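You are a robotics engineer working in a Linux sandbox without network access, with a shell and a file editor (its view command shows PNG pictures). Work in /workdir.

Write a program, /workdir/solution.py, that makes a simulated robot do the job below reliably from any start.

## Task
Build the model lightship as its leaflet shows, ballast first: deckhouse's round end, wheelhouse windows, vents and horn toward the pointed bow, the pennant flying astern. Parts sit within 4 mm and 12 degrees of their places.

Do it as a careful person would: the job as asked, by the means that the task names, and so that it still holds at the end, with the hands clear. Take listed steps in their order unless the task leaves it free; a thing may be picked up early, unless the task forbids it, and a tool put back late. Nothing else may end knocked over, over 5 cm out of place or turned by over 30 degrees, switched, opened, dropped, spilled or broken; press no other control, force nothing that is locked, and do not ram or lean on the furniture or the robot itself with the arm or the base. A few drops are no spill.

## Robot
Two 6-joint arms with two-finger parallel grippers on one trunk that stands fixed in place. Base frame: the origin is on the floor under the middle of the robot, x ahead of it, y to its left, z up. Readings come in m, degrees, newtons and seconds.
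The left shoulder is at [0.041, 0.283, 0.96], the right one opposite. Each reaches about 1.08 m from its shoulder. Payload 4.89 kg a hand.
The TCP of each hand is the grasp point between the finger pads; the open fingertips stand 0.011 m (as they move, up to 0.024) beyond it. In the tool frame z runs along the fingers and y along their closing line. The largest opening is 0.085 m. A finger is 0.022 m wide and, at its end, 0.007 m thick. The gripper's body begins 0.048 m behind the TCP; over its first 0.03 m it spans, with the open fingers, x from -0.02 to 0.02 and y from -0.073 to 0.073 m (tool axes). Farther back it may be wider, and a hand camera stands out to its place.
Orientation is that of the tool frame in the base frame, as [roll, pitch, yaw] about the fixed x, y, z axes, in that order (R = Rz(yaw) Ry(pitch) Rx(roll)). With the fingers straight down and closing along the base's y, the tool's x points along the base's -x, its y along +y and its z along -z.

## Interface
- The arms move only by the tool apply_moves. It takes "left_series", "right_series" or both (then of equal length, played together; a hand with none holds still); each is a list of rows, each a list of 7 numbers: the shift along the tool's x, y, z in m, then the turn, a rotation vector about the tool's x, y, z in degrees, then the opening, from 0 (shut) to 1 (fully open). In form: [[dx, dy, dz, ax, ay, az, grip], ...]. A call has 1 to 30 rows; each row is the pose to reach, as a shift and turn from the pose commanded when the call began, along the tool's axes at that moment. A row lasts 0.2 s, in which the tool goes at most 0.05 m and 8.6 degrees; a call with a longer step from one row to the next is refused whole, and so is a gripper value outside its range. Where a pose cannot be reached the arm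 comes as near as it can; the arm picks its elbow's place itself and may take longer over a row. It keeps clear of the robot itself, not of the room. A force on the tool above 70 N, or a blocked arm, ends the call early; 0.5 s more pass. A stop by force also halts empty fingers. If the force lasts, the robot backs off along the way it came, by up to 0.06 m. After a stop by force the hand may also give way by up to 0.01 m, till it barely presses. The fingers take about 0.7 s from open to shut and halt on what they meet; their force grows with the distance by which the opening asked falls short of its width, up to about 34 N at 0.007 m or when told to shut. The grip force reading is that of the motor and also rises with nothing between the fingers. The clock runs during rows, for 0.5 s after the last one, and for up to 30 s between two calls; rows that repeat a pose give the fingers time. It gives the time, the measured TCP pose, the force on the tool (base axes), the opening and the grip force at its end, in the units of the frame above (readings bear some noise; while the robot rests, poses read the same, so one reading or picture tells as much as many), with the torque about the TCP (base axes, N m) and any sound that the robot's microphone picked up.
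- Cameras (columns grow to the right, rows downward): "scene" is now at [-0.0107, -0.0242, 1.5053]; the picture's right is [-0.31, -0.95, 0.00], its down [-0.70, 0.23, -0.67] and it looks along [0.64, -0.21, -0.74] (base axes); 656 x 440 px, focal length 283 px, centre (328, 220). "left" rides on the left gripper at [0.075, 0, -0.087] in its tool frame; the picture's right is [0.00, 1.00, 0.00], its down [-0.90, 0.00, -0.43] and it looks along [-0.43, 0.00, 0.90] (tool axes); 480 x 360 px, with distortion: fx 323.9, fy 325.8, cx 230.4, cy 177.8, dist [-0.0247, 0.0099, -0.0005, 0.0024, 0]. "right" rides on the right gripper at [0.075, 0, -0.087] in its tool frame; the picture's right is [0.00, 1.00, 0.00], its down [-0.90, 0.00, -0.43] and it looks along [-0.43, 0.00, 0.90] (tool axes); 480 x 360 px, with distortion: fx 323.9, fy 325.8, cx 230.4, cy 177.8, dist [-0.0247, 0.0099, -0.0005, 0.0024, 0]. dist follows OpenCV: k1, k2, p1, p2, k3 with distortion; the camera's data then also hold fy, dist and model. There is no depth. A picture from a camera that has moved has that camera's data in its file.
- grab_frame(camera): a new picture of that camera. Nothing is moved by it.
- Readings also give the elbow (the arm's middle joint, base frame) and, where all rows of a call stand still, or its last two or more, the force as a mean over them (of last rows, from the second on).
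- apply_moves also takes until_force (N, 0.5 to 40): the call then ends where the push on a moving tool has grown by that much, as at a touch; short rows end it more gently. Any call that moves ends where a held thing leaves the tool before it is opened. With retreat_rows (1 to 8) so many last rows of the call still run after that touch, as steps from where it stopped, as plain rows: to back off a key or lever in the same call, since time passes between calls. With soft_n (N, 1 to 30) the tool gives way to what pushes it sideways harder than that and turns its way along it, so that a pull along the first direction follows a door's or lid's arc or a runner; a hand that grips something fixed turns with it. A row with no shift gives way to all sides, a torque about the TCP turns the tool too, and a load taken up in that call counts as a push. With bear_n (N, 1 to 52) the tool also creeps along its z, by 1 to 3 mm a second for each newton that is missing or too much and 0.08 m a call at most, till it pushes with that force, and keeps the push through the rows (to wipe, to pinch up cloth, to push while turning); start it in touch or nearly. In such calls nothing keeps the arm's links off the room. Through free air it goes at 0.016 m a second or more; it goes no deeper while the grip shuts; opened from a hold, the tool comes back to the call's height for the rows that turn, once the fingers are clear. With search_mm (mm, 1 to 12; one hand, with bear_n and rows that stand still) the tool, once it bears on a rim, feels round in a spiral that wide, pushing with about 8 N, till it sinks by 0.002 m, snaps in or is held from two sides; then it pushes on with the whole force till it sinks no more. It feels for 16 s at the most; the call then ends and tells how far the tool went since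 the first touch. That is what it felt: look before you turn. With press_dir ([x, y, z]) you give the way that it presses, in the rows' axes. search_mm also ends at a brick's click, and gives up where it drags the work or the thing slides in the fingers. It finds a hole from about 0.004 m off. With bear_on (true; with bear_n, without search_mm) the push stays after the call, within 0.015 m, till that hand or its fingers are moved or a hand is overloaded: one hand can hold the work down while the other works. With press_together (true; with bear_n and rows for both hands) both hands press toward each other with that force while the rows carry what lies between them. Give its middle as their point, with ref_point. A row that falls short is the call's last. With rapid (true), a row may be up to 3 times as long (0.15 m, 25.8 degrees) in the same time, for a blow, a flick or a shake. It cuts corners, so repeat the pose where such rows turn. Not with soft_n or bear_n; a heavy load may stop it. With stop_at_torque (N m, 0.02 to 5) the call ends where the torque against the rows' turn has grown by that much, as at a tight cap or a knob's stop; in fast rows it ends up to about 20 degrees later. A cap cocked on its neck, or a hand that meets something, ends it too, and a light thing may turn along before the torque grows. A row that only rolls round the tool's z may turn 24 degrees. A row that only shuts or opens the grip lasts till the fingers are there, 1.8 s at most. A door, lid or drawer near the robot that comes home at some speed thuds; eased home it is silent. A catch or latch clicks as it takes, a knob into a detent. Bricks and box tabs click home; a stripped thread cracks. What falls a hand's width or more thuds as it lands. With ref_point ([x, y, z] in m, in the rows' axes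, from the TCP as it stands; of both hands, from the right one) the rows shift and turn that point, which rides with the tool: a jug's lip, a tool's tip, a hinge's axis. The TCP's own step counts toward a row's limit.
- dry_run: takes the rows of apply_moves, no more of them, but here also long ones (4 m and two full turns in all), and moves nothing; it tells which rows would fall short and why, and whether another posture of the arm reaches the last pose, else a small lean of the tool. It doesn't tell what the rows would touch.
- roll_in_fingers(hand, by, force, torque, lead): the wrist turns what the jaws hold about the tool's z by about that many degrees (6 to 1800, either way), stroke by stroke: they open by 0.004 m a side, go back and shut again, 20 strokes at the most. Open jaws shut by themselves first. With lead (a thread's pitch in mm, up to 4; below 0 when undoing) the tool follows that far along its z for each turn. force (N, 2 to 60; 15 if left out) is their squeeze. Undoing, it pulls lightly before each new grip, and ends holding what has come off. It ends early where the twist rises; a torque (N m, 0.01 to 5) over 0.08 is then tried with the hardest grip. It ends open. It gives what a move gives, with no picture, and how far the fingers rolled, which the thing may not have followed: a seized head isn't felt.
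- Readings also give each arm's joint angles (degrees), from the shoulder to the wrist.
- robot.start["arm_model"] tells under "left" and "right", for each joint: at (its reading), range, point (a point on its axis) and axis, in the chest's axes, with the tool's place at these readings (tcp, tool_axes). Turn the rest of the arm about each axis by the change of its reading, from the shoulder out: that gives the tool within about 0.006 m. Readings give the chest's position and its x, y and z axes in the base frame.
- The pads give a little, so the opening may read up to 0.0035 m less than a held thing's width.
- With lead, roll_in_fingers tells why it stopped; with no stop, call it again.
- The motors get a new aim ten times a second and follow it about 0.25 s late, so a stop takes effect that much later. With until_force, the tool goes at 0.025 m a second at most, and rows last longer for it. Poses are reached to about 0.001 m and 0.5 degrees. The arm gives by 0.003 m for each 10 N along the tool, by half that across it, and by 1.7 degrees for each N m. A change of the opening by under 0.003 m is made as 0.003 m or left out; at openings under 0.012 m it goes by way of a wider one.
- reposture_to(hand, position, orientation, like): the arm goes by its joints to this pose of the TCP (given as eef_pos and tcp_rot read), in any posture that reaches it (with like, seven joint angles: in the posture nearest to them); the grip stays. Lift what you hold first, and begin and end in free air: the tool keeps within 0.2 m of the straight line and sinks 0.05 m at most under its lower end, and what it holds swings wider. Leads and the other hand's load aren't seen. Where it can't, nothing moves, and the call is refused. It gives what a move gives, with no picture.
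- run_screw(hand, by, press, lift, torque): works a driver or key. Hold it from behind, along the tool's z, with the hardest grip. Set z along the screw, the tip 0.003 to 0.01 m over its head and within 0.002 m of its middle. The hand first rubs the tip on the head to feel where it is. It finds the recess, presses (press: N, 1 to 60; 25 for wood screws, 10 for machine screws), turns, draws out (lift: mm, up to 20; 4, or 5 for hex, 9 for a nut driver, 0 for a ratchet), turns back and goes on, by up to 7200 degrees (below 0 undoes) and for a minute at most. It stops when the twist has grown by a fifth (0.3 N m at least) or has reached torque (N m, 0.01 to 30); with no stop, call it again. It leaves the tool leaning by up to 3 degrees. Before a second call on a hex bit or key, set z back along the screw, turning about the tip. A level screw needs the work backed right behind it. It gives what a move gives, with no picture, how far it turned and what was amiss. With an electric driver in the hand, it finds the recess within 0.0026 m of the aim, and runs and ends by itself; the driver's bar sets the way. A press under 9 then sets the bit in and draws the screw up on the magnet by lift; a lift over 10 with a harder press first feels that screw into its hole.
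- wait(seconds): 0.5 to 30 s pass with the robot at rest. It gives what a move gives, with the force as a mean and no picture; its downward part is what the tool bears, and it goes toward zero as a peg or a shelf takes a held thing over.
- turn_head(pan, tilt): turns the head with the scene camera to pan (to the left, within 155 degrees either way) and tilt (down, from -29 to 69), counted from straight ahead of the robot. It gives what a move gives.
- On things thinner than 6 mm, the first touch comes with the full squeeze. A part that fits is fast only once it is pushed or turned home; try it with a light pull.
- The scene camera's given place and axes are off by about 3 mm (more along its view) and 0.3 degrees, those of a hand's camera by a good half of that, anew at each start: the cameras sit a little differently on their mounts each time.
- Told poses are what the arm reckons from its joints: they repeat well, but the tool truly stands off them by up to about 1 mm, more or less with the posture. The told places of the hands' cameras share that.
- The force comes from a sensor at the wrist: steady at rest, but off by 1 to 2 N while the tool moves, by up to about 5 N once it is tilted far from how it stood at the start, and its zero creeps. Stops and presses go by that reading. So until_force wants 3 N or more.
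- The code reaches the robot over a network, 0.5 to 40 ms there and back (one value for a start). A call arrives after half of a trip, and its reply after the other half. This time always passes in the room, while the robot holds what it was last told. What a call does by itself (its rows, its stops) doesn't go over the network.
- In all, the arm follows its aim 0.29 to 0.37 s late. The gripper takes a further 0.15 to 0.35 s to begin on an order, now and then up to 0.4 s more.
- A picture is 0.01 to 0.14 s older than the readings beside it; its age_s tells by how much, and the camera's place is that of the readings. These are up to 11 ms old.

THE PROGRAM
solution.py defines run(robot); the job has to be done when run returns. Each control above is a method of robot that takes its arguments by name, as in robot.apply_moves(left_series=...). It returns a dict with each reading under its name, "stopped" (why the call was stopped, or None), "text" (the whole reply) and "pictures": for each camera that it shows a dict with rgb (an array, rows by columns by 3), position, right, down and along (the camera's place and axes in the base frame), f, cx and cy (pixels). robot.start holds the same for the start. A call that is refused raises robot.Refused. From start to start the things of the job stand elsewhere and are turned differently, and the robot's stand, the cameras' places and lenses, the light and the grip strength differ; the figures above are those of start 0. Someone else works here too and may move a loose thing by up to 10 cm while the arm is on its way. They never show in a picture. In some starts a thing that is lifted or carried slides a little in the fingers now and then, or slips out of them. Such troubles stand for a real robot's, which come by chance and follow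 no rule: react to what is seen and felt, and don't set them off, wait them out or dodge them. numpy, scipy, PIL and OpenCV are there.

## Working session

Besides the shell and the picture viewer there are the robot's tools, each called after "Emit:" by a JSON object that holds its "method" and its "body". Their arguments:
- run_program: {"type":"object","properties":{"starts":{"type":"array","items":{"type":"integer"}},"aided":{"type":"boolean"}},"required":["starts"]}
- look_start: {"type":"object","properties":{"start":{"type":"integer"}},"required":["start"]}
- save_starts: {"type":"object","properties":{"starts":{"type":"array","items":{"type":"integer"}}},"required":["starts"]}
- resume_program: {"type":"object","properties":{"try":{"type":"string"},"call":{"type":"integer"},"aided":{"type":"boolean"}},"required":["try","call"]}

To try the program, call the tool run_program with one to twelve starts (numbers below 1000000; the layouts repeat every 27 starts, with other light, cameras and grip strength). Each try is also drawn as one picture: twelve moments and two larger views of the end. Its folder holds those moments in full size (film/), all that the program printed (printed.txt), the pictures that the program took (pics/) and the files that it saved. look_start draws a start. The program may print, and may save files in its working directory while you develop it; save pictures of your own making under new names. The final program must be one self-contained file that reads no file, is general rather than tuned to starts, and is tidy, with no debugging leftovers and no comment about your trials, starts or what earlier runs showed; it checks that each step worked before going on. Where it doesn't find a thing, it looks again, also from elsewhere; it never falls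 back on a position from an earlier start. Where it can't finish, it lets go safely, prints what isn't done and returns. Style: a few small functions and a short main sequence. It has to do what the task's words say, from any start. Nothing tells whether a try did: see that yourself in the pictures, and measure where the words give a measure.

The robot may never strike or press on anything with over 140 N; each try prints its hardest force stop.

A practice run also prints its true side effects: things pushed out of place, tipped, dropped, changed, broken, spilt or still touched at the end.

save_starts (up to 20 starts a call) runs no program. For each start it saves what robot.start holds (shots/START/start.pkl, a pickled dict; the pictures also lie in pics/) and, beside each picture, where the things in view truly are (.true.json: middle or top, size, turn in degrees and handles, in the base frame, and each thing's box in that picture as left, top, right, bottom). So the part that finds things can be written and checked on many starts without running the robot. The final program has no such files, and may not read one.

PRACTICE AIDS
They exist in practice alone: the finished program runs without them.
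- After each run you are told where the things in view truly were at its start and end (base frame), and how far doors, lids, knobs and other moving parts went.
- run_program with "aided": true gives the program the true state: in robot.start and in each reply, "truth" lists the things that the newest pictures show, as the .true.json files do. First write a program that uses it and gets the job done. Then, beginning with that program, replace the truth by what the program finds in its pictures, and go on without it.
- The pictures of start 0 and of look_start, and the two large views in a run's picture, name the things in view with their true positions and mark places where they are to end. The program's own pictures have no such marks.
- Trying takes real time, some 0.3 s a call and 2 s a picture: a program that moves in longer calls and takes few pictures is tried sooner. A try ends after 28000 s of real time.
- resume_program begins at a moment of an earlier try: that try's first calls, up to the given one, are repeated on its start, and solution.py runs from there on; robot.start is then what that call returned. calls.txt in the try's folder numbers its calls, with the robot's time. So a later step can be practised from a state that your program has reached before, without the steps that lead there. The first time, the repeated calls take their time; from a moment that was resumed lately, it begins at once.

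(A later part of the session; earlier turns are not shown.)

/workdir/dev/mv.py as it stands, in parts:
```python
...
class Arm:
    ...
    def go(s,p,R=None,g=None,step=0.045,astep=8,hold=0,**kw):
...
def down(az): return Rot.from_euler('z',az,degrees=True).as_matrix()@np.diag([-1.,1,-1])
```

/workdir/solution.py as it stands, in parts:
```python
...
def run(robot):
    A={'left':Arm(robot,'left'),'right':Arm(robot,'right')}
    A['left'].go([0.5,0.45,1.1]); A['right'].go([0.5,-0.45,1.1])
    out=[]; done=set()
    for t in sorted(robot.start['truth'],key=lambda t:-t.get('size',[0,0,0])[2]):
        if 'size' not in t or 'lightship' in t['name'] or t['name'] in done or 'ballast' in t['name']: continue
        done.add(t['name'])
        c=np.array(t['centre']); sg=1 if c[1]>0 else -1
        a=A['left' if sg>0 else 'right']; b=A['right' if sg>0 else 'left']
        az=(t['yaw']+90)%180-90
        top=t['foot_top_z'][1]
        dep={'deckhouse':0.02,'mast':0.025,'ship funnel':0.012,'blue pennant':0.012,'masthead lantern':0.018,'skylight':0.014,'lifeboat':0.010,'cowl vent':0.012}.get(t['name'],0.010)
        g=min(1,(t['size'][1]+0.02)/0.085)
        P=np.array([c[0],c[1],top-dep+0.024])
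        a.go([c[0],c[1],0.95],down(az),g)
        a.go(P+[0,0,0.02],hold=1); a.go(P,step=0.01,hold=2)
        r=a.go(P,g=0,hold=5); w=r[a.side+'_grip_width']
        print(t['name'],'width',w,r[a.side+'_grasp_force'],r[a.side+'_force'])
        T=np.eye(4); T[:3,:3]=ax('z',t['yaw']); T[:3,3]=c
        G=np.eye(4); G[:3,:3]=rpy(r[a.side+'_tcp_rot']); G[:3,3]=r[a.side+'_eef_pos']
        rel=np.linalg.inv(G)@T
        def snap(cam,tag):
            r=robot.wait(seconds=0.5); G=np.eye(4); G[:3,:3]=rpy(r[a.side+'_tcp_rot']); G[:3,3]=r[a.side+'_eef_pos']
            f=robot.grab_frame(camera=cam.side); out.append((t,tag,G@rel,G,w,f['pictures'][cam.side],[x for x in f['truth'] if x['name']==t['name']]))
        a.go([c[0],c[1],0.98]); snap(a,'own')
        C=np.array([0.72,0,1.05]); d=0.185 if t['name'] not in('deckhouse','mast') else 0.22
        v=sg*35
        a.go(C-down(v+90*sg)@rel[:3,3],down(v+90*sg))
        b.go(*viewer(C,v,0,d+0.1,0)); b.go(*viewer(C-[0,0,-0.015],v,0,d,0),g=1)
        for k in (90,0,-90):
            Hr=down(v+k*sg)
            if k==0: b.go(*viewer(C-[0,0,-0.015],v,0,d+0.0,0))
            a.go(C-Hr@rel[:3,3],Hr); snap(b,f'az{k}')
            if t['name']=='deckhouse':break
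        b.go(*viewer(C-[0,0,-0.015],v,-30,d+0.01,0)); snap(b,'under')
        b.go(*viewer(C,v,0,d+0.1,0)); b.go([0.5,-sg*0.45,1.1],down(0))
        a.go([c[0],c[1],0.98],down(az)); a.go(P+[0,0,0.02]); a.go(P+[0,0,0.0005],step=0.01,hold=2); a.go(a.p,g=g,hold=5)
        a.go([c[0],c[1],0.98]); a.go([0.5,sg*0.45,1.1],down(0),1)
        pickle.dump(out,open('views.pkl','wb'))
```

Emit:
{"method": "run_program", "body": {"starts": [24], "aided": true}}

```text
start 24: the program crashed; ended at 363 s after 234 calls; force stops 0; side effects: none; picture: runs/008_start24/film.png
truly, at the start (base frame, m): ballast block middle [0.799, 0.234, 0.762], turned -55.0 degrees; deckhouse middle [0.944, -0.382, 0.761], turned 76.0 degrees; blue pennant middle [0.608, 0.199, 0.783], turned 15.0 degrees; skylight middle [0.631, 0.264, 0.762], turned 116.0 degrees; mast middle [0.66, 0.333, 0.814], turned -85.0 degrees; lifeboat middle [0.615, 0.035, 0.762], turned -149.0 degrees; cowl vent middle [0.639, 0.115, 0.77], turned 33.0 degrees; ship funnel middle [0.722, -0.463, 0.776], turned 62.0 degrees; wheelhouse middle [0.637, -0.155, 0.77], turned 160.0 degrees; mast middle [0.725, -0.415, 0.815], turned -85.0 degrees; fog horn middle [0.742, -0.374, 0.764], turned -106.0 degrees; windlass middle [0.655, -0.335, 0.764], turned -142.0 degrees; masthead lantern middle [0.88, 0.31, 0.764], turned 82.0 degrees; masthead lantern middle [0.873, 0.192, 0.764], turned 103.0 degrees; lightship hull middle [0.812, -0.026, 0.791], turned -85.0 degrees
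truly, at the end (base frame, m): ballast block middle [0.799, 0.234, 0.762], turned -55.0 degrees; deckhouse middle [0.944, -0.382, 0.761], turned 76.0 degrees; blue pennant middle [0.608, 0.198, 0.783], turned 15.0 degrees; skylight middle [0.631, 0.264, 0.762], turned 116.0 degrees; lifeboat middle [0.615, 0.035, 0.762], turned -149.0 degrees; cowl vent middle [0.639, 0.115, 0.77], turned 34.0 degrees; wheelhouse middle [0.637, -0.156, 0.77], turned 160.0 degrees; mast middle [0.725, -0.415, 0.815], turned -85.0 degrees; fog horn middle [0.76, -0.393, 0.753], turned -122.0 degrees; windlass middle [0.655, -0.336, 0.764], turned -142.0 degrees; lightship hull middle [0.812, -0.026, 0.791], turned -85.0 degrees; lightship project board middle [0.872, -0.02, 0.753], turned -85.0 degrees; lightship leaflet middle [1.027, -0.007, 0.879], turned -85.0 degrees
truly, parts that move: gift box right front ear turns from 90 (shut) to 0 (open) degrees: -0 at the start, -0 to -0 on the way, -0 at the end; gift box right back ear turns from 90 (shut) to 0 (open) degrees: 0 at the start, 0 to 0 on the way, 0 at the end; gift box right lid wing turns from 90 (shut) to 0 (open) degrees: 0 at the start, 0 to 0 on the way, 0 at the end
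mast width 0.0157 27.2 [0.1, -0.1, 0.4]
stopped None [7.19813397e-01 1.23205081e-04 1.11620000e+00] [0.7031, 0.0942, 1.0769]
stopped None [7.19813397e-01 1.23205081e-04 1.11620000e+00] [0.702, 0.0911, 1.0783]
stopped None [7.20123205e-01 1.86602540e-04 1.11620000e+00] [0.7019, 0.0901, 1.0783]
blue pennant width 0.0013 19.7 [0.5, 0.1, 0.2]
ship funnel width 0.0224 26.7 [0.1, 0.7, 0.3]
stopped None [ 7.19469064e-01 -3.34130914e-04  1.09809851e+00] [0.7198, -0.1197, 1.0674]
stopped None [ 7.19469064e-01 -3.34130914e-04  1.09809851e+00] [0.719, -0.1161, 1.0687]
stopped None [ 7.20334131e-01 -5.30935567e-04  1.09809851e+00] [0.7192, -0.1151, 1.0686]
cowl vent width 0.0179 27.0 [0.0, 0.0, 0.3]
wheelhouse width 0.04 27.1 [0.4, -0.3, -0.3]
windlass width 0.024 27.2 [-0.4, 0.5, -0.3]
masthead lantern width 0.024 27.5 [0.6, -0.3, 0.4]
stopped None [ 0.742 -0.374  0.798] [0.7439, -0.3745, 0.8017]
fog horn width 0.0 17.2 [0.8, 0.9, 5.3]
stopped stopped in row 3 (right hand): the held thing left the tool; the commanded pose is now the measured one [ 0.742 -0.374  0.98 ] [0.7418, -0.3742, 0.9005]
stopped None [0.71828392 0.00131804 1.08768909] [0.7249, -0.1005, 1.0372]
stopped None [0.71828392 0.00131804 1.08768909] [0.7243, -0.0975, 1.038]
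stopped None [ 0.71868196 -0.00171608  1.08768909] [0.7242, -0.0968, 1.0379]
Traceback (most recent call last):
  File "solution.py", line 41, in run
    a.go(C-Hr@rel[:3,3],Hr); snap(b,f'az{k}')
    ~~~~^^^^^^^^^^^^^^^^^^^
  File "/workdir/dev/mv.py", line 24, in go
    print('stopped',r['stopped'],p,r[s.side+'_eef_pos']); s.sync(r); s.bad=getattr(s,'bad',0)+1; assert s.bad<8
                                                                                                        ^^^^^^^
AssertionError
```

```bash
cd /workdir; cat > dev/ortho.py <<'E'
import sys,pickle,cv2,numpy as np
V=pickle.load(open(sys.argv[1],'rb')); names=sys.argv[2].split(','); tags=sys.argv[3].split(',')
def proj(p,X):
    d=X-p['position']; z=d@p['along']; x=d@p['right']/z; y=d@p['down']/z
    k1,k2,p1,p2,_=p['dist']; r=x*x+y*y; g=1+k1*r+k2*r*r
    return p['cx']+p['f']*(x*g+2*p1*x*y+p2*(r+2*x*x)),p['cy']+p['fy']*(y*g+2*p2*x*y+p1*(r+2*y*y))
ims=[];S=480
for t,tag,T,G,w,p,tr in V:
    if not any(n in t['name'] for n in names) or tag not in tags: continue
    c=T[:3,3]; h=max(max(t['size'])*0.62,0.028)
    v=c-p['position']; v/=np.linalg.norm(v)
    e1=np.cross(v,[0,0,1]); e1/=np.linalg.norm(e1); e2=np.cross(e1,v) if tag in('own','under') else np.array([0,0,1.])
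    a=np.linspace(-h,h,S); X=c+a[None,:,None]*e1-a[:,None,None]*e2
    u,vv=proj(p,X); im=cv2.remap(p['rgb'][...,::-1].copy(),u.astype('f4'),vv.astype('f4'),cv2.INTER_CUBIC)
    for k in range(-100,101,5):
        q=int(round((k/1000+h)/(2*h)*(S-1)))
        if 0<=q<S:
            L=12 if k%10==0 else 6
            cv2.line(im,(0,q),(L,q),(0,255,255)); cv2.line(im,(q,S-L),(q,S),(0,255,255))
            if k%10==0:
                cv2.putText(im,str(-k),(14,q+4),0,0.35,(0,255,255)); cv2.putText(im,str(k),(q-8,S-15),0,0.35,(0,255,255))
            for k2 in range(-100,101,5):
                q2=int(round((k2/1000+h)/(2*h)*(S-1))); cv2.circle(im,(q,q2),0 if (k%10 or k2%10) else 1,(255,255,0),-1)
    cv2.putText(im,f"{t['name']} {tag} {S/2/h/1000:.2f}px/mm",(40,12),0,0.45,(0,255,255),1); ims.append(im)
cols=4
M=np.zeros((S*((len(ims)+cols-1)//cols),S*cols,3),np.uint8)
for k,i in enumerate(ims): M[k//cols*S:k//cols*S+S,k%cols*S:k%cols*S+S]=i
cv2.imwrite('/tmp/m.png',M)
E
python3 dev/ortho.py runs/008_start24/views.pkl pennant,cowl,wheel own,az90,az0,under;  cp /tmp/m.png /tmp/m2.png; python3 dev/ortho.py runs/008_start24/views.pkl windlass,lantern,funnel own,az90,az0,under
```

```text
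(no output)
```

View /tmp/m2.png

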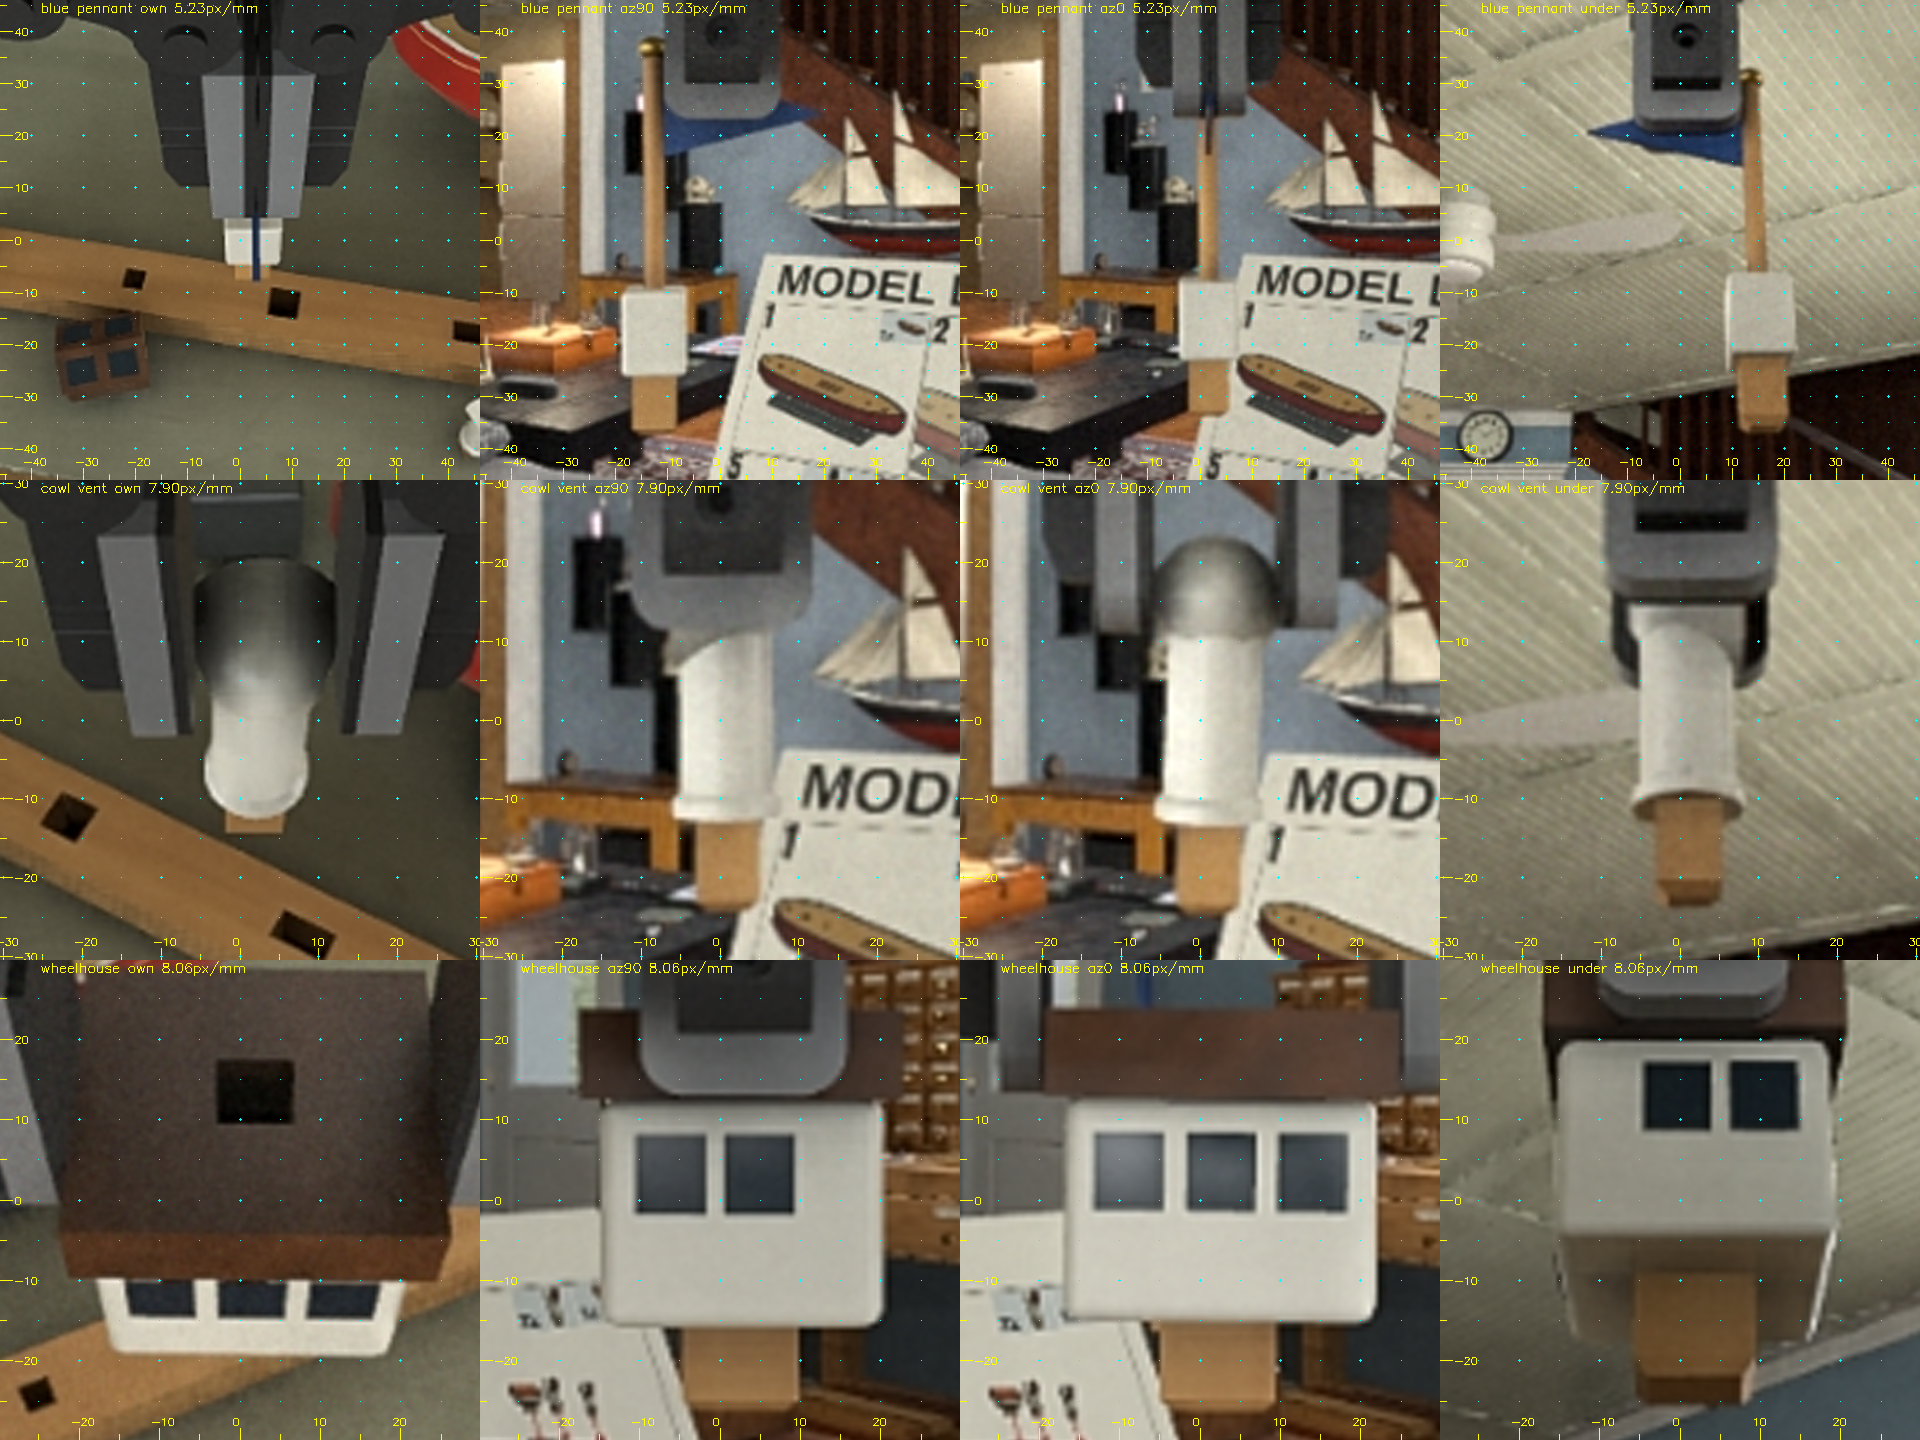

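View /tmp/m.png

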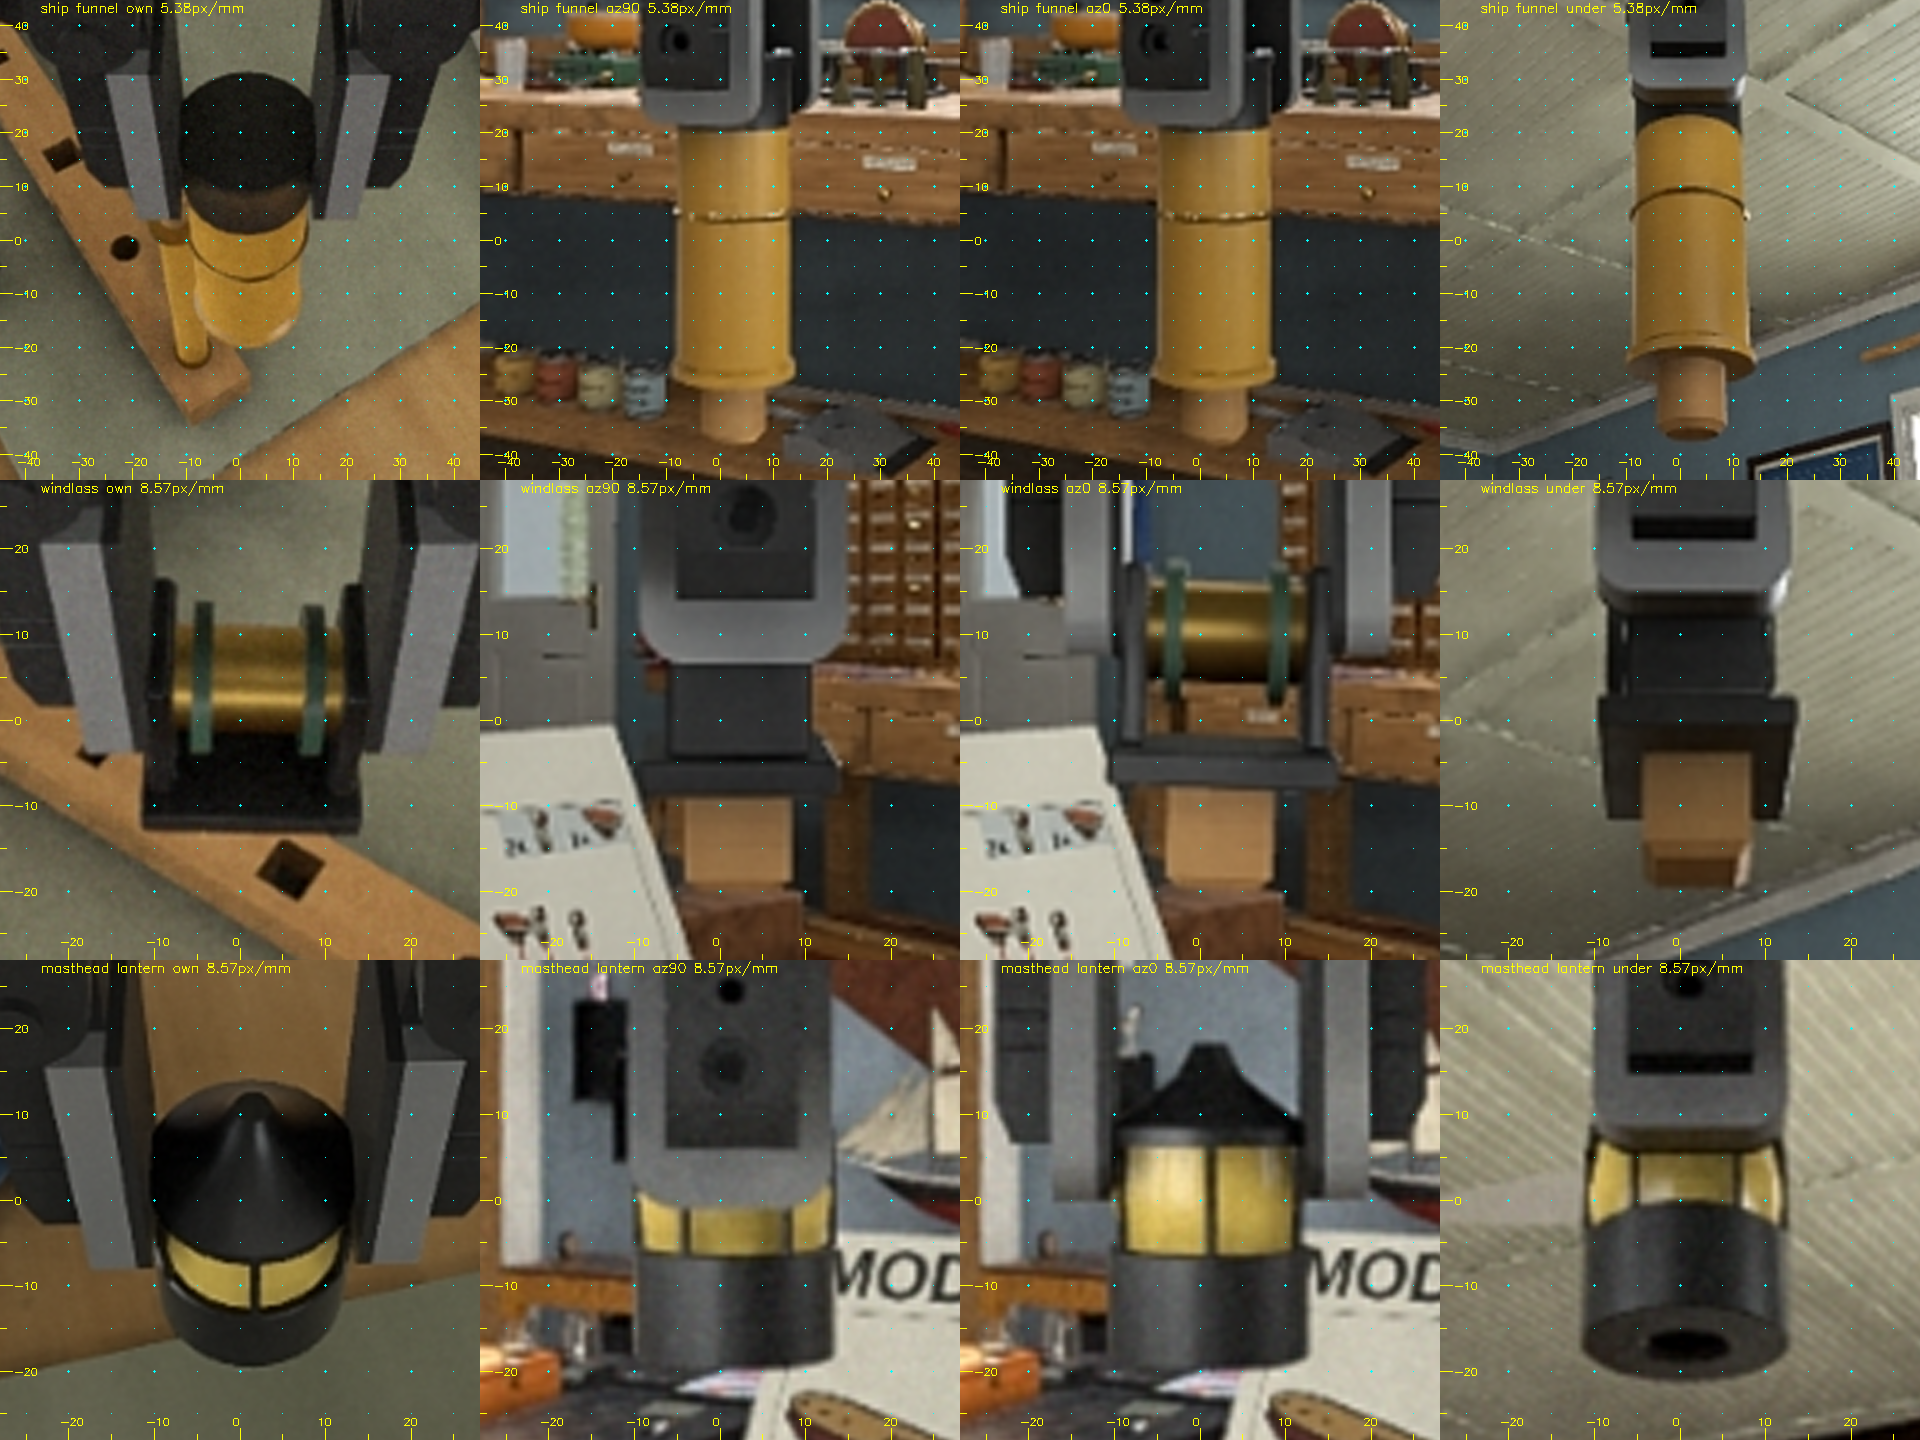

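```bash
cd /workdir; python3 - <<'E'
s=open('solution.py').read()
s=s.replace("or 'ballast' in t['name']: continue","or t['name'] not in('mast','deckhouse','skylight','lifeboat','fog horn'): continue")
s=s.replace("        a.go(C-down(v+90*sg)","        a.go(a.p,down(0)); a.go(C-down(v+90*sg)")
s=s.replace("        a.go([c[0],c[1],0.98],down(az)); a.go(P+","        a.go(a.p,down(0)); a.go([c[0],c[1],0.98],down(az)); a.go(P+")
s=s.replace("        a.go([c[0],c[1],0.95],down(az),g)","        if 'horn' in t['name']: P[2]=0.746+0.024+0.002; g=0.5\n        a.go([c[0],c[1],0.95],down(az),g)")
open('solution.py','w').write(s)
E
```

```text
(no output)
```

Emit:
{"method": "run_program", "body": {"starts": [2], "aided": true}}

```text
start 2: the program ran to its end; ended at 258 s after 160 calls; force stops 0; side effects: none; picture: runs/009_start2/film.png
truly, at the start (base frame, m): ballast block middle [0.691, 0.299, 0.762], turned 90.0 degrees; deckhouse middle [0.801, -0.391, 0.761], turned -52.0 degrees; blue pennant middle [0.801, 0.314, 0.783], turned 116.0 degrees; skylight middle [0.564, 0.285, 0.762], turned -100.0 degrees; mast middle [0.628, 0.343, 0.814], turned -84.0 degrees; lifeboat middle [0.616, 0.064, 0.762], turned 112.0 degrees; cowl vent middle [0.695, 0.12, 0.77], turned 118.0 degrees; ship funnel middle [0.647, -0.406, 0.782], turned 160.0 degrees; cowl vent middle [0.628, -0.332, 0.77], turned -23.0 degrees; wheelhouse middle [0.914, -0.29, 0.77], turned 31.0 degrees; mast middle [0.704, -0.403, 0.815], turned -84.0 degrees; fog horn middle [0.773, -0.274, 0.756], turned -7.0 degrees; windlass middle [0.627, -0.139, 0.764], turned -158.0 degrees; masthead lantern middle [0.558, 0.117, 0.761], turned 29.0 degrees; masthead lantern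 middle [0.879, 0.264, 0.764], turned 119.0 degrees; lightship hull middle [0.785, -0.013, 0.791], turned -84.0 degrees
truly, at the end (base frame, m): ballast block middle [0.691, 0.299, 0.762], turned 90.0 degrees; deckhouse middle [0.801, -0.391, 0.761], turned -52.0 degrees; blue pennant middle [0.801, 0.314, 0.783], turned 116.0 degrees; skylight middle [0.563, 0.285, 0.762], turned -100.0 degrees; mast middle [0.628, 0.343, 0.814], turned -84.0 degrees; lifeboat middle [0.616, 0.064, 0.762], turned 112.0 degrees; cowl vent middle [0.695, 0.12, 0.77], turned 118.0 degrees; ship funnel middle [0.647, -0.406, 0.782], turned 160.0 degrees; cowl vent middle [0.628, -0.332, 0.77], turned -23.0 degrees; wheelhouse middle [0.914, -0.29, 0.77], turned 31.0 degrees; mast middle [0.704, -0.403, 0.815], turned -84.0 degrees; fog horn middle [0.774, -0.274, 0.756], turned -7.0 degrees; windlass middle [0.627, -0.139, 0.764], turned -158.0 degrees; masthead lantern middle [0.549, 0.116, 0.752], turned 90.0 degrees; masthead lantern middle [0.879, 0.264, 0.764], turned 119.0 degrees; blue child t-shirt middle [0.711, 0.532, 0.762], its own corners (two of the hem, then the upper outer ends) [[0.664, 0.504, 0.743], [0.715, 0.538, 0.742], [0.75, 0.474, 0.741], [0.656, 0.642, 0.741]], the middle of its top edge [0.753, 0.572, 0.742], 22% lying open
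mast width 0.0157 42.1 [-0.6, 0.2, 0.1]
fog horn width 0.0119 41.8 [0.2, -0.2, 0.1]
skylight width 0.03 41.5 [-0.7, 0.4, 0.3]
lifeboat width 0.02 42.1 [-0.9, -0.1, 0.1]
deckhouse width 0.05 41.6 [-3.2, 0.3, 4.7]
```

```bash
cd /workdir; python3 dev/ortho.py $(ls -d runs/*_start2 | tail -1)/views.pkl skylight,lifeboat,horn own,az90,az0,under;  cp /tmp/m.png /tmp/m2.png; sed -i 's/S=480/S=int(sys.argv[4]) if len(sys.argv)>4 else 480/; s/^cols=4/cols=1920\/\/S/' dev/ortho.py; python3 dev/ortho.py $(ls -d runs/*_start2 | tail -1)/views.pkl mast,deckhouse az90,az0,under,own 640
```

```text
(no output)
```

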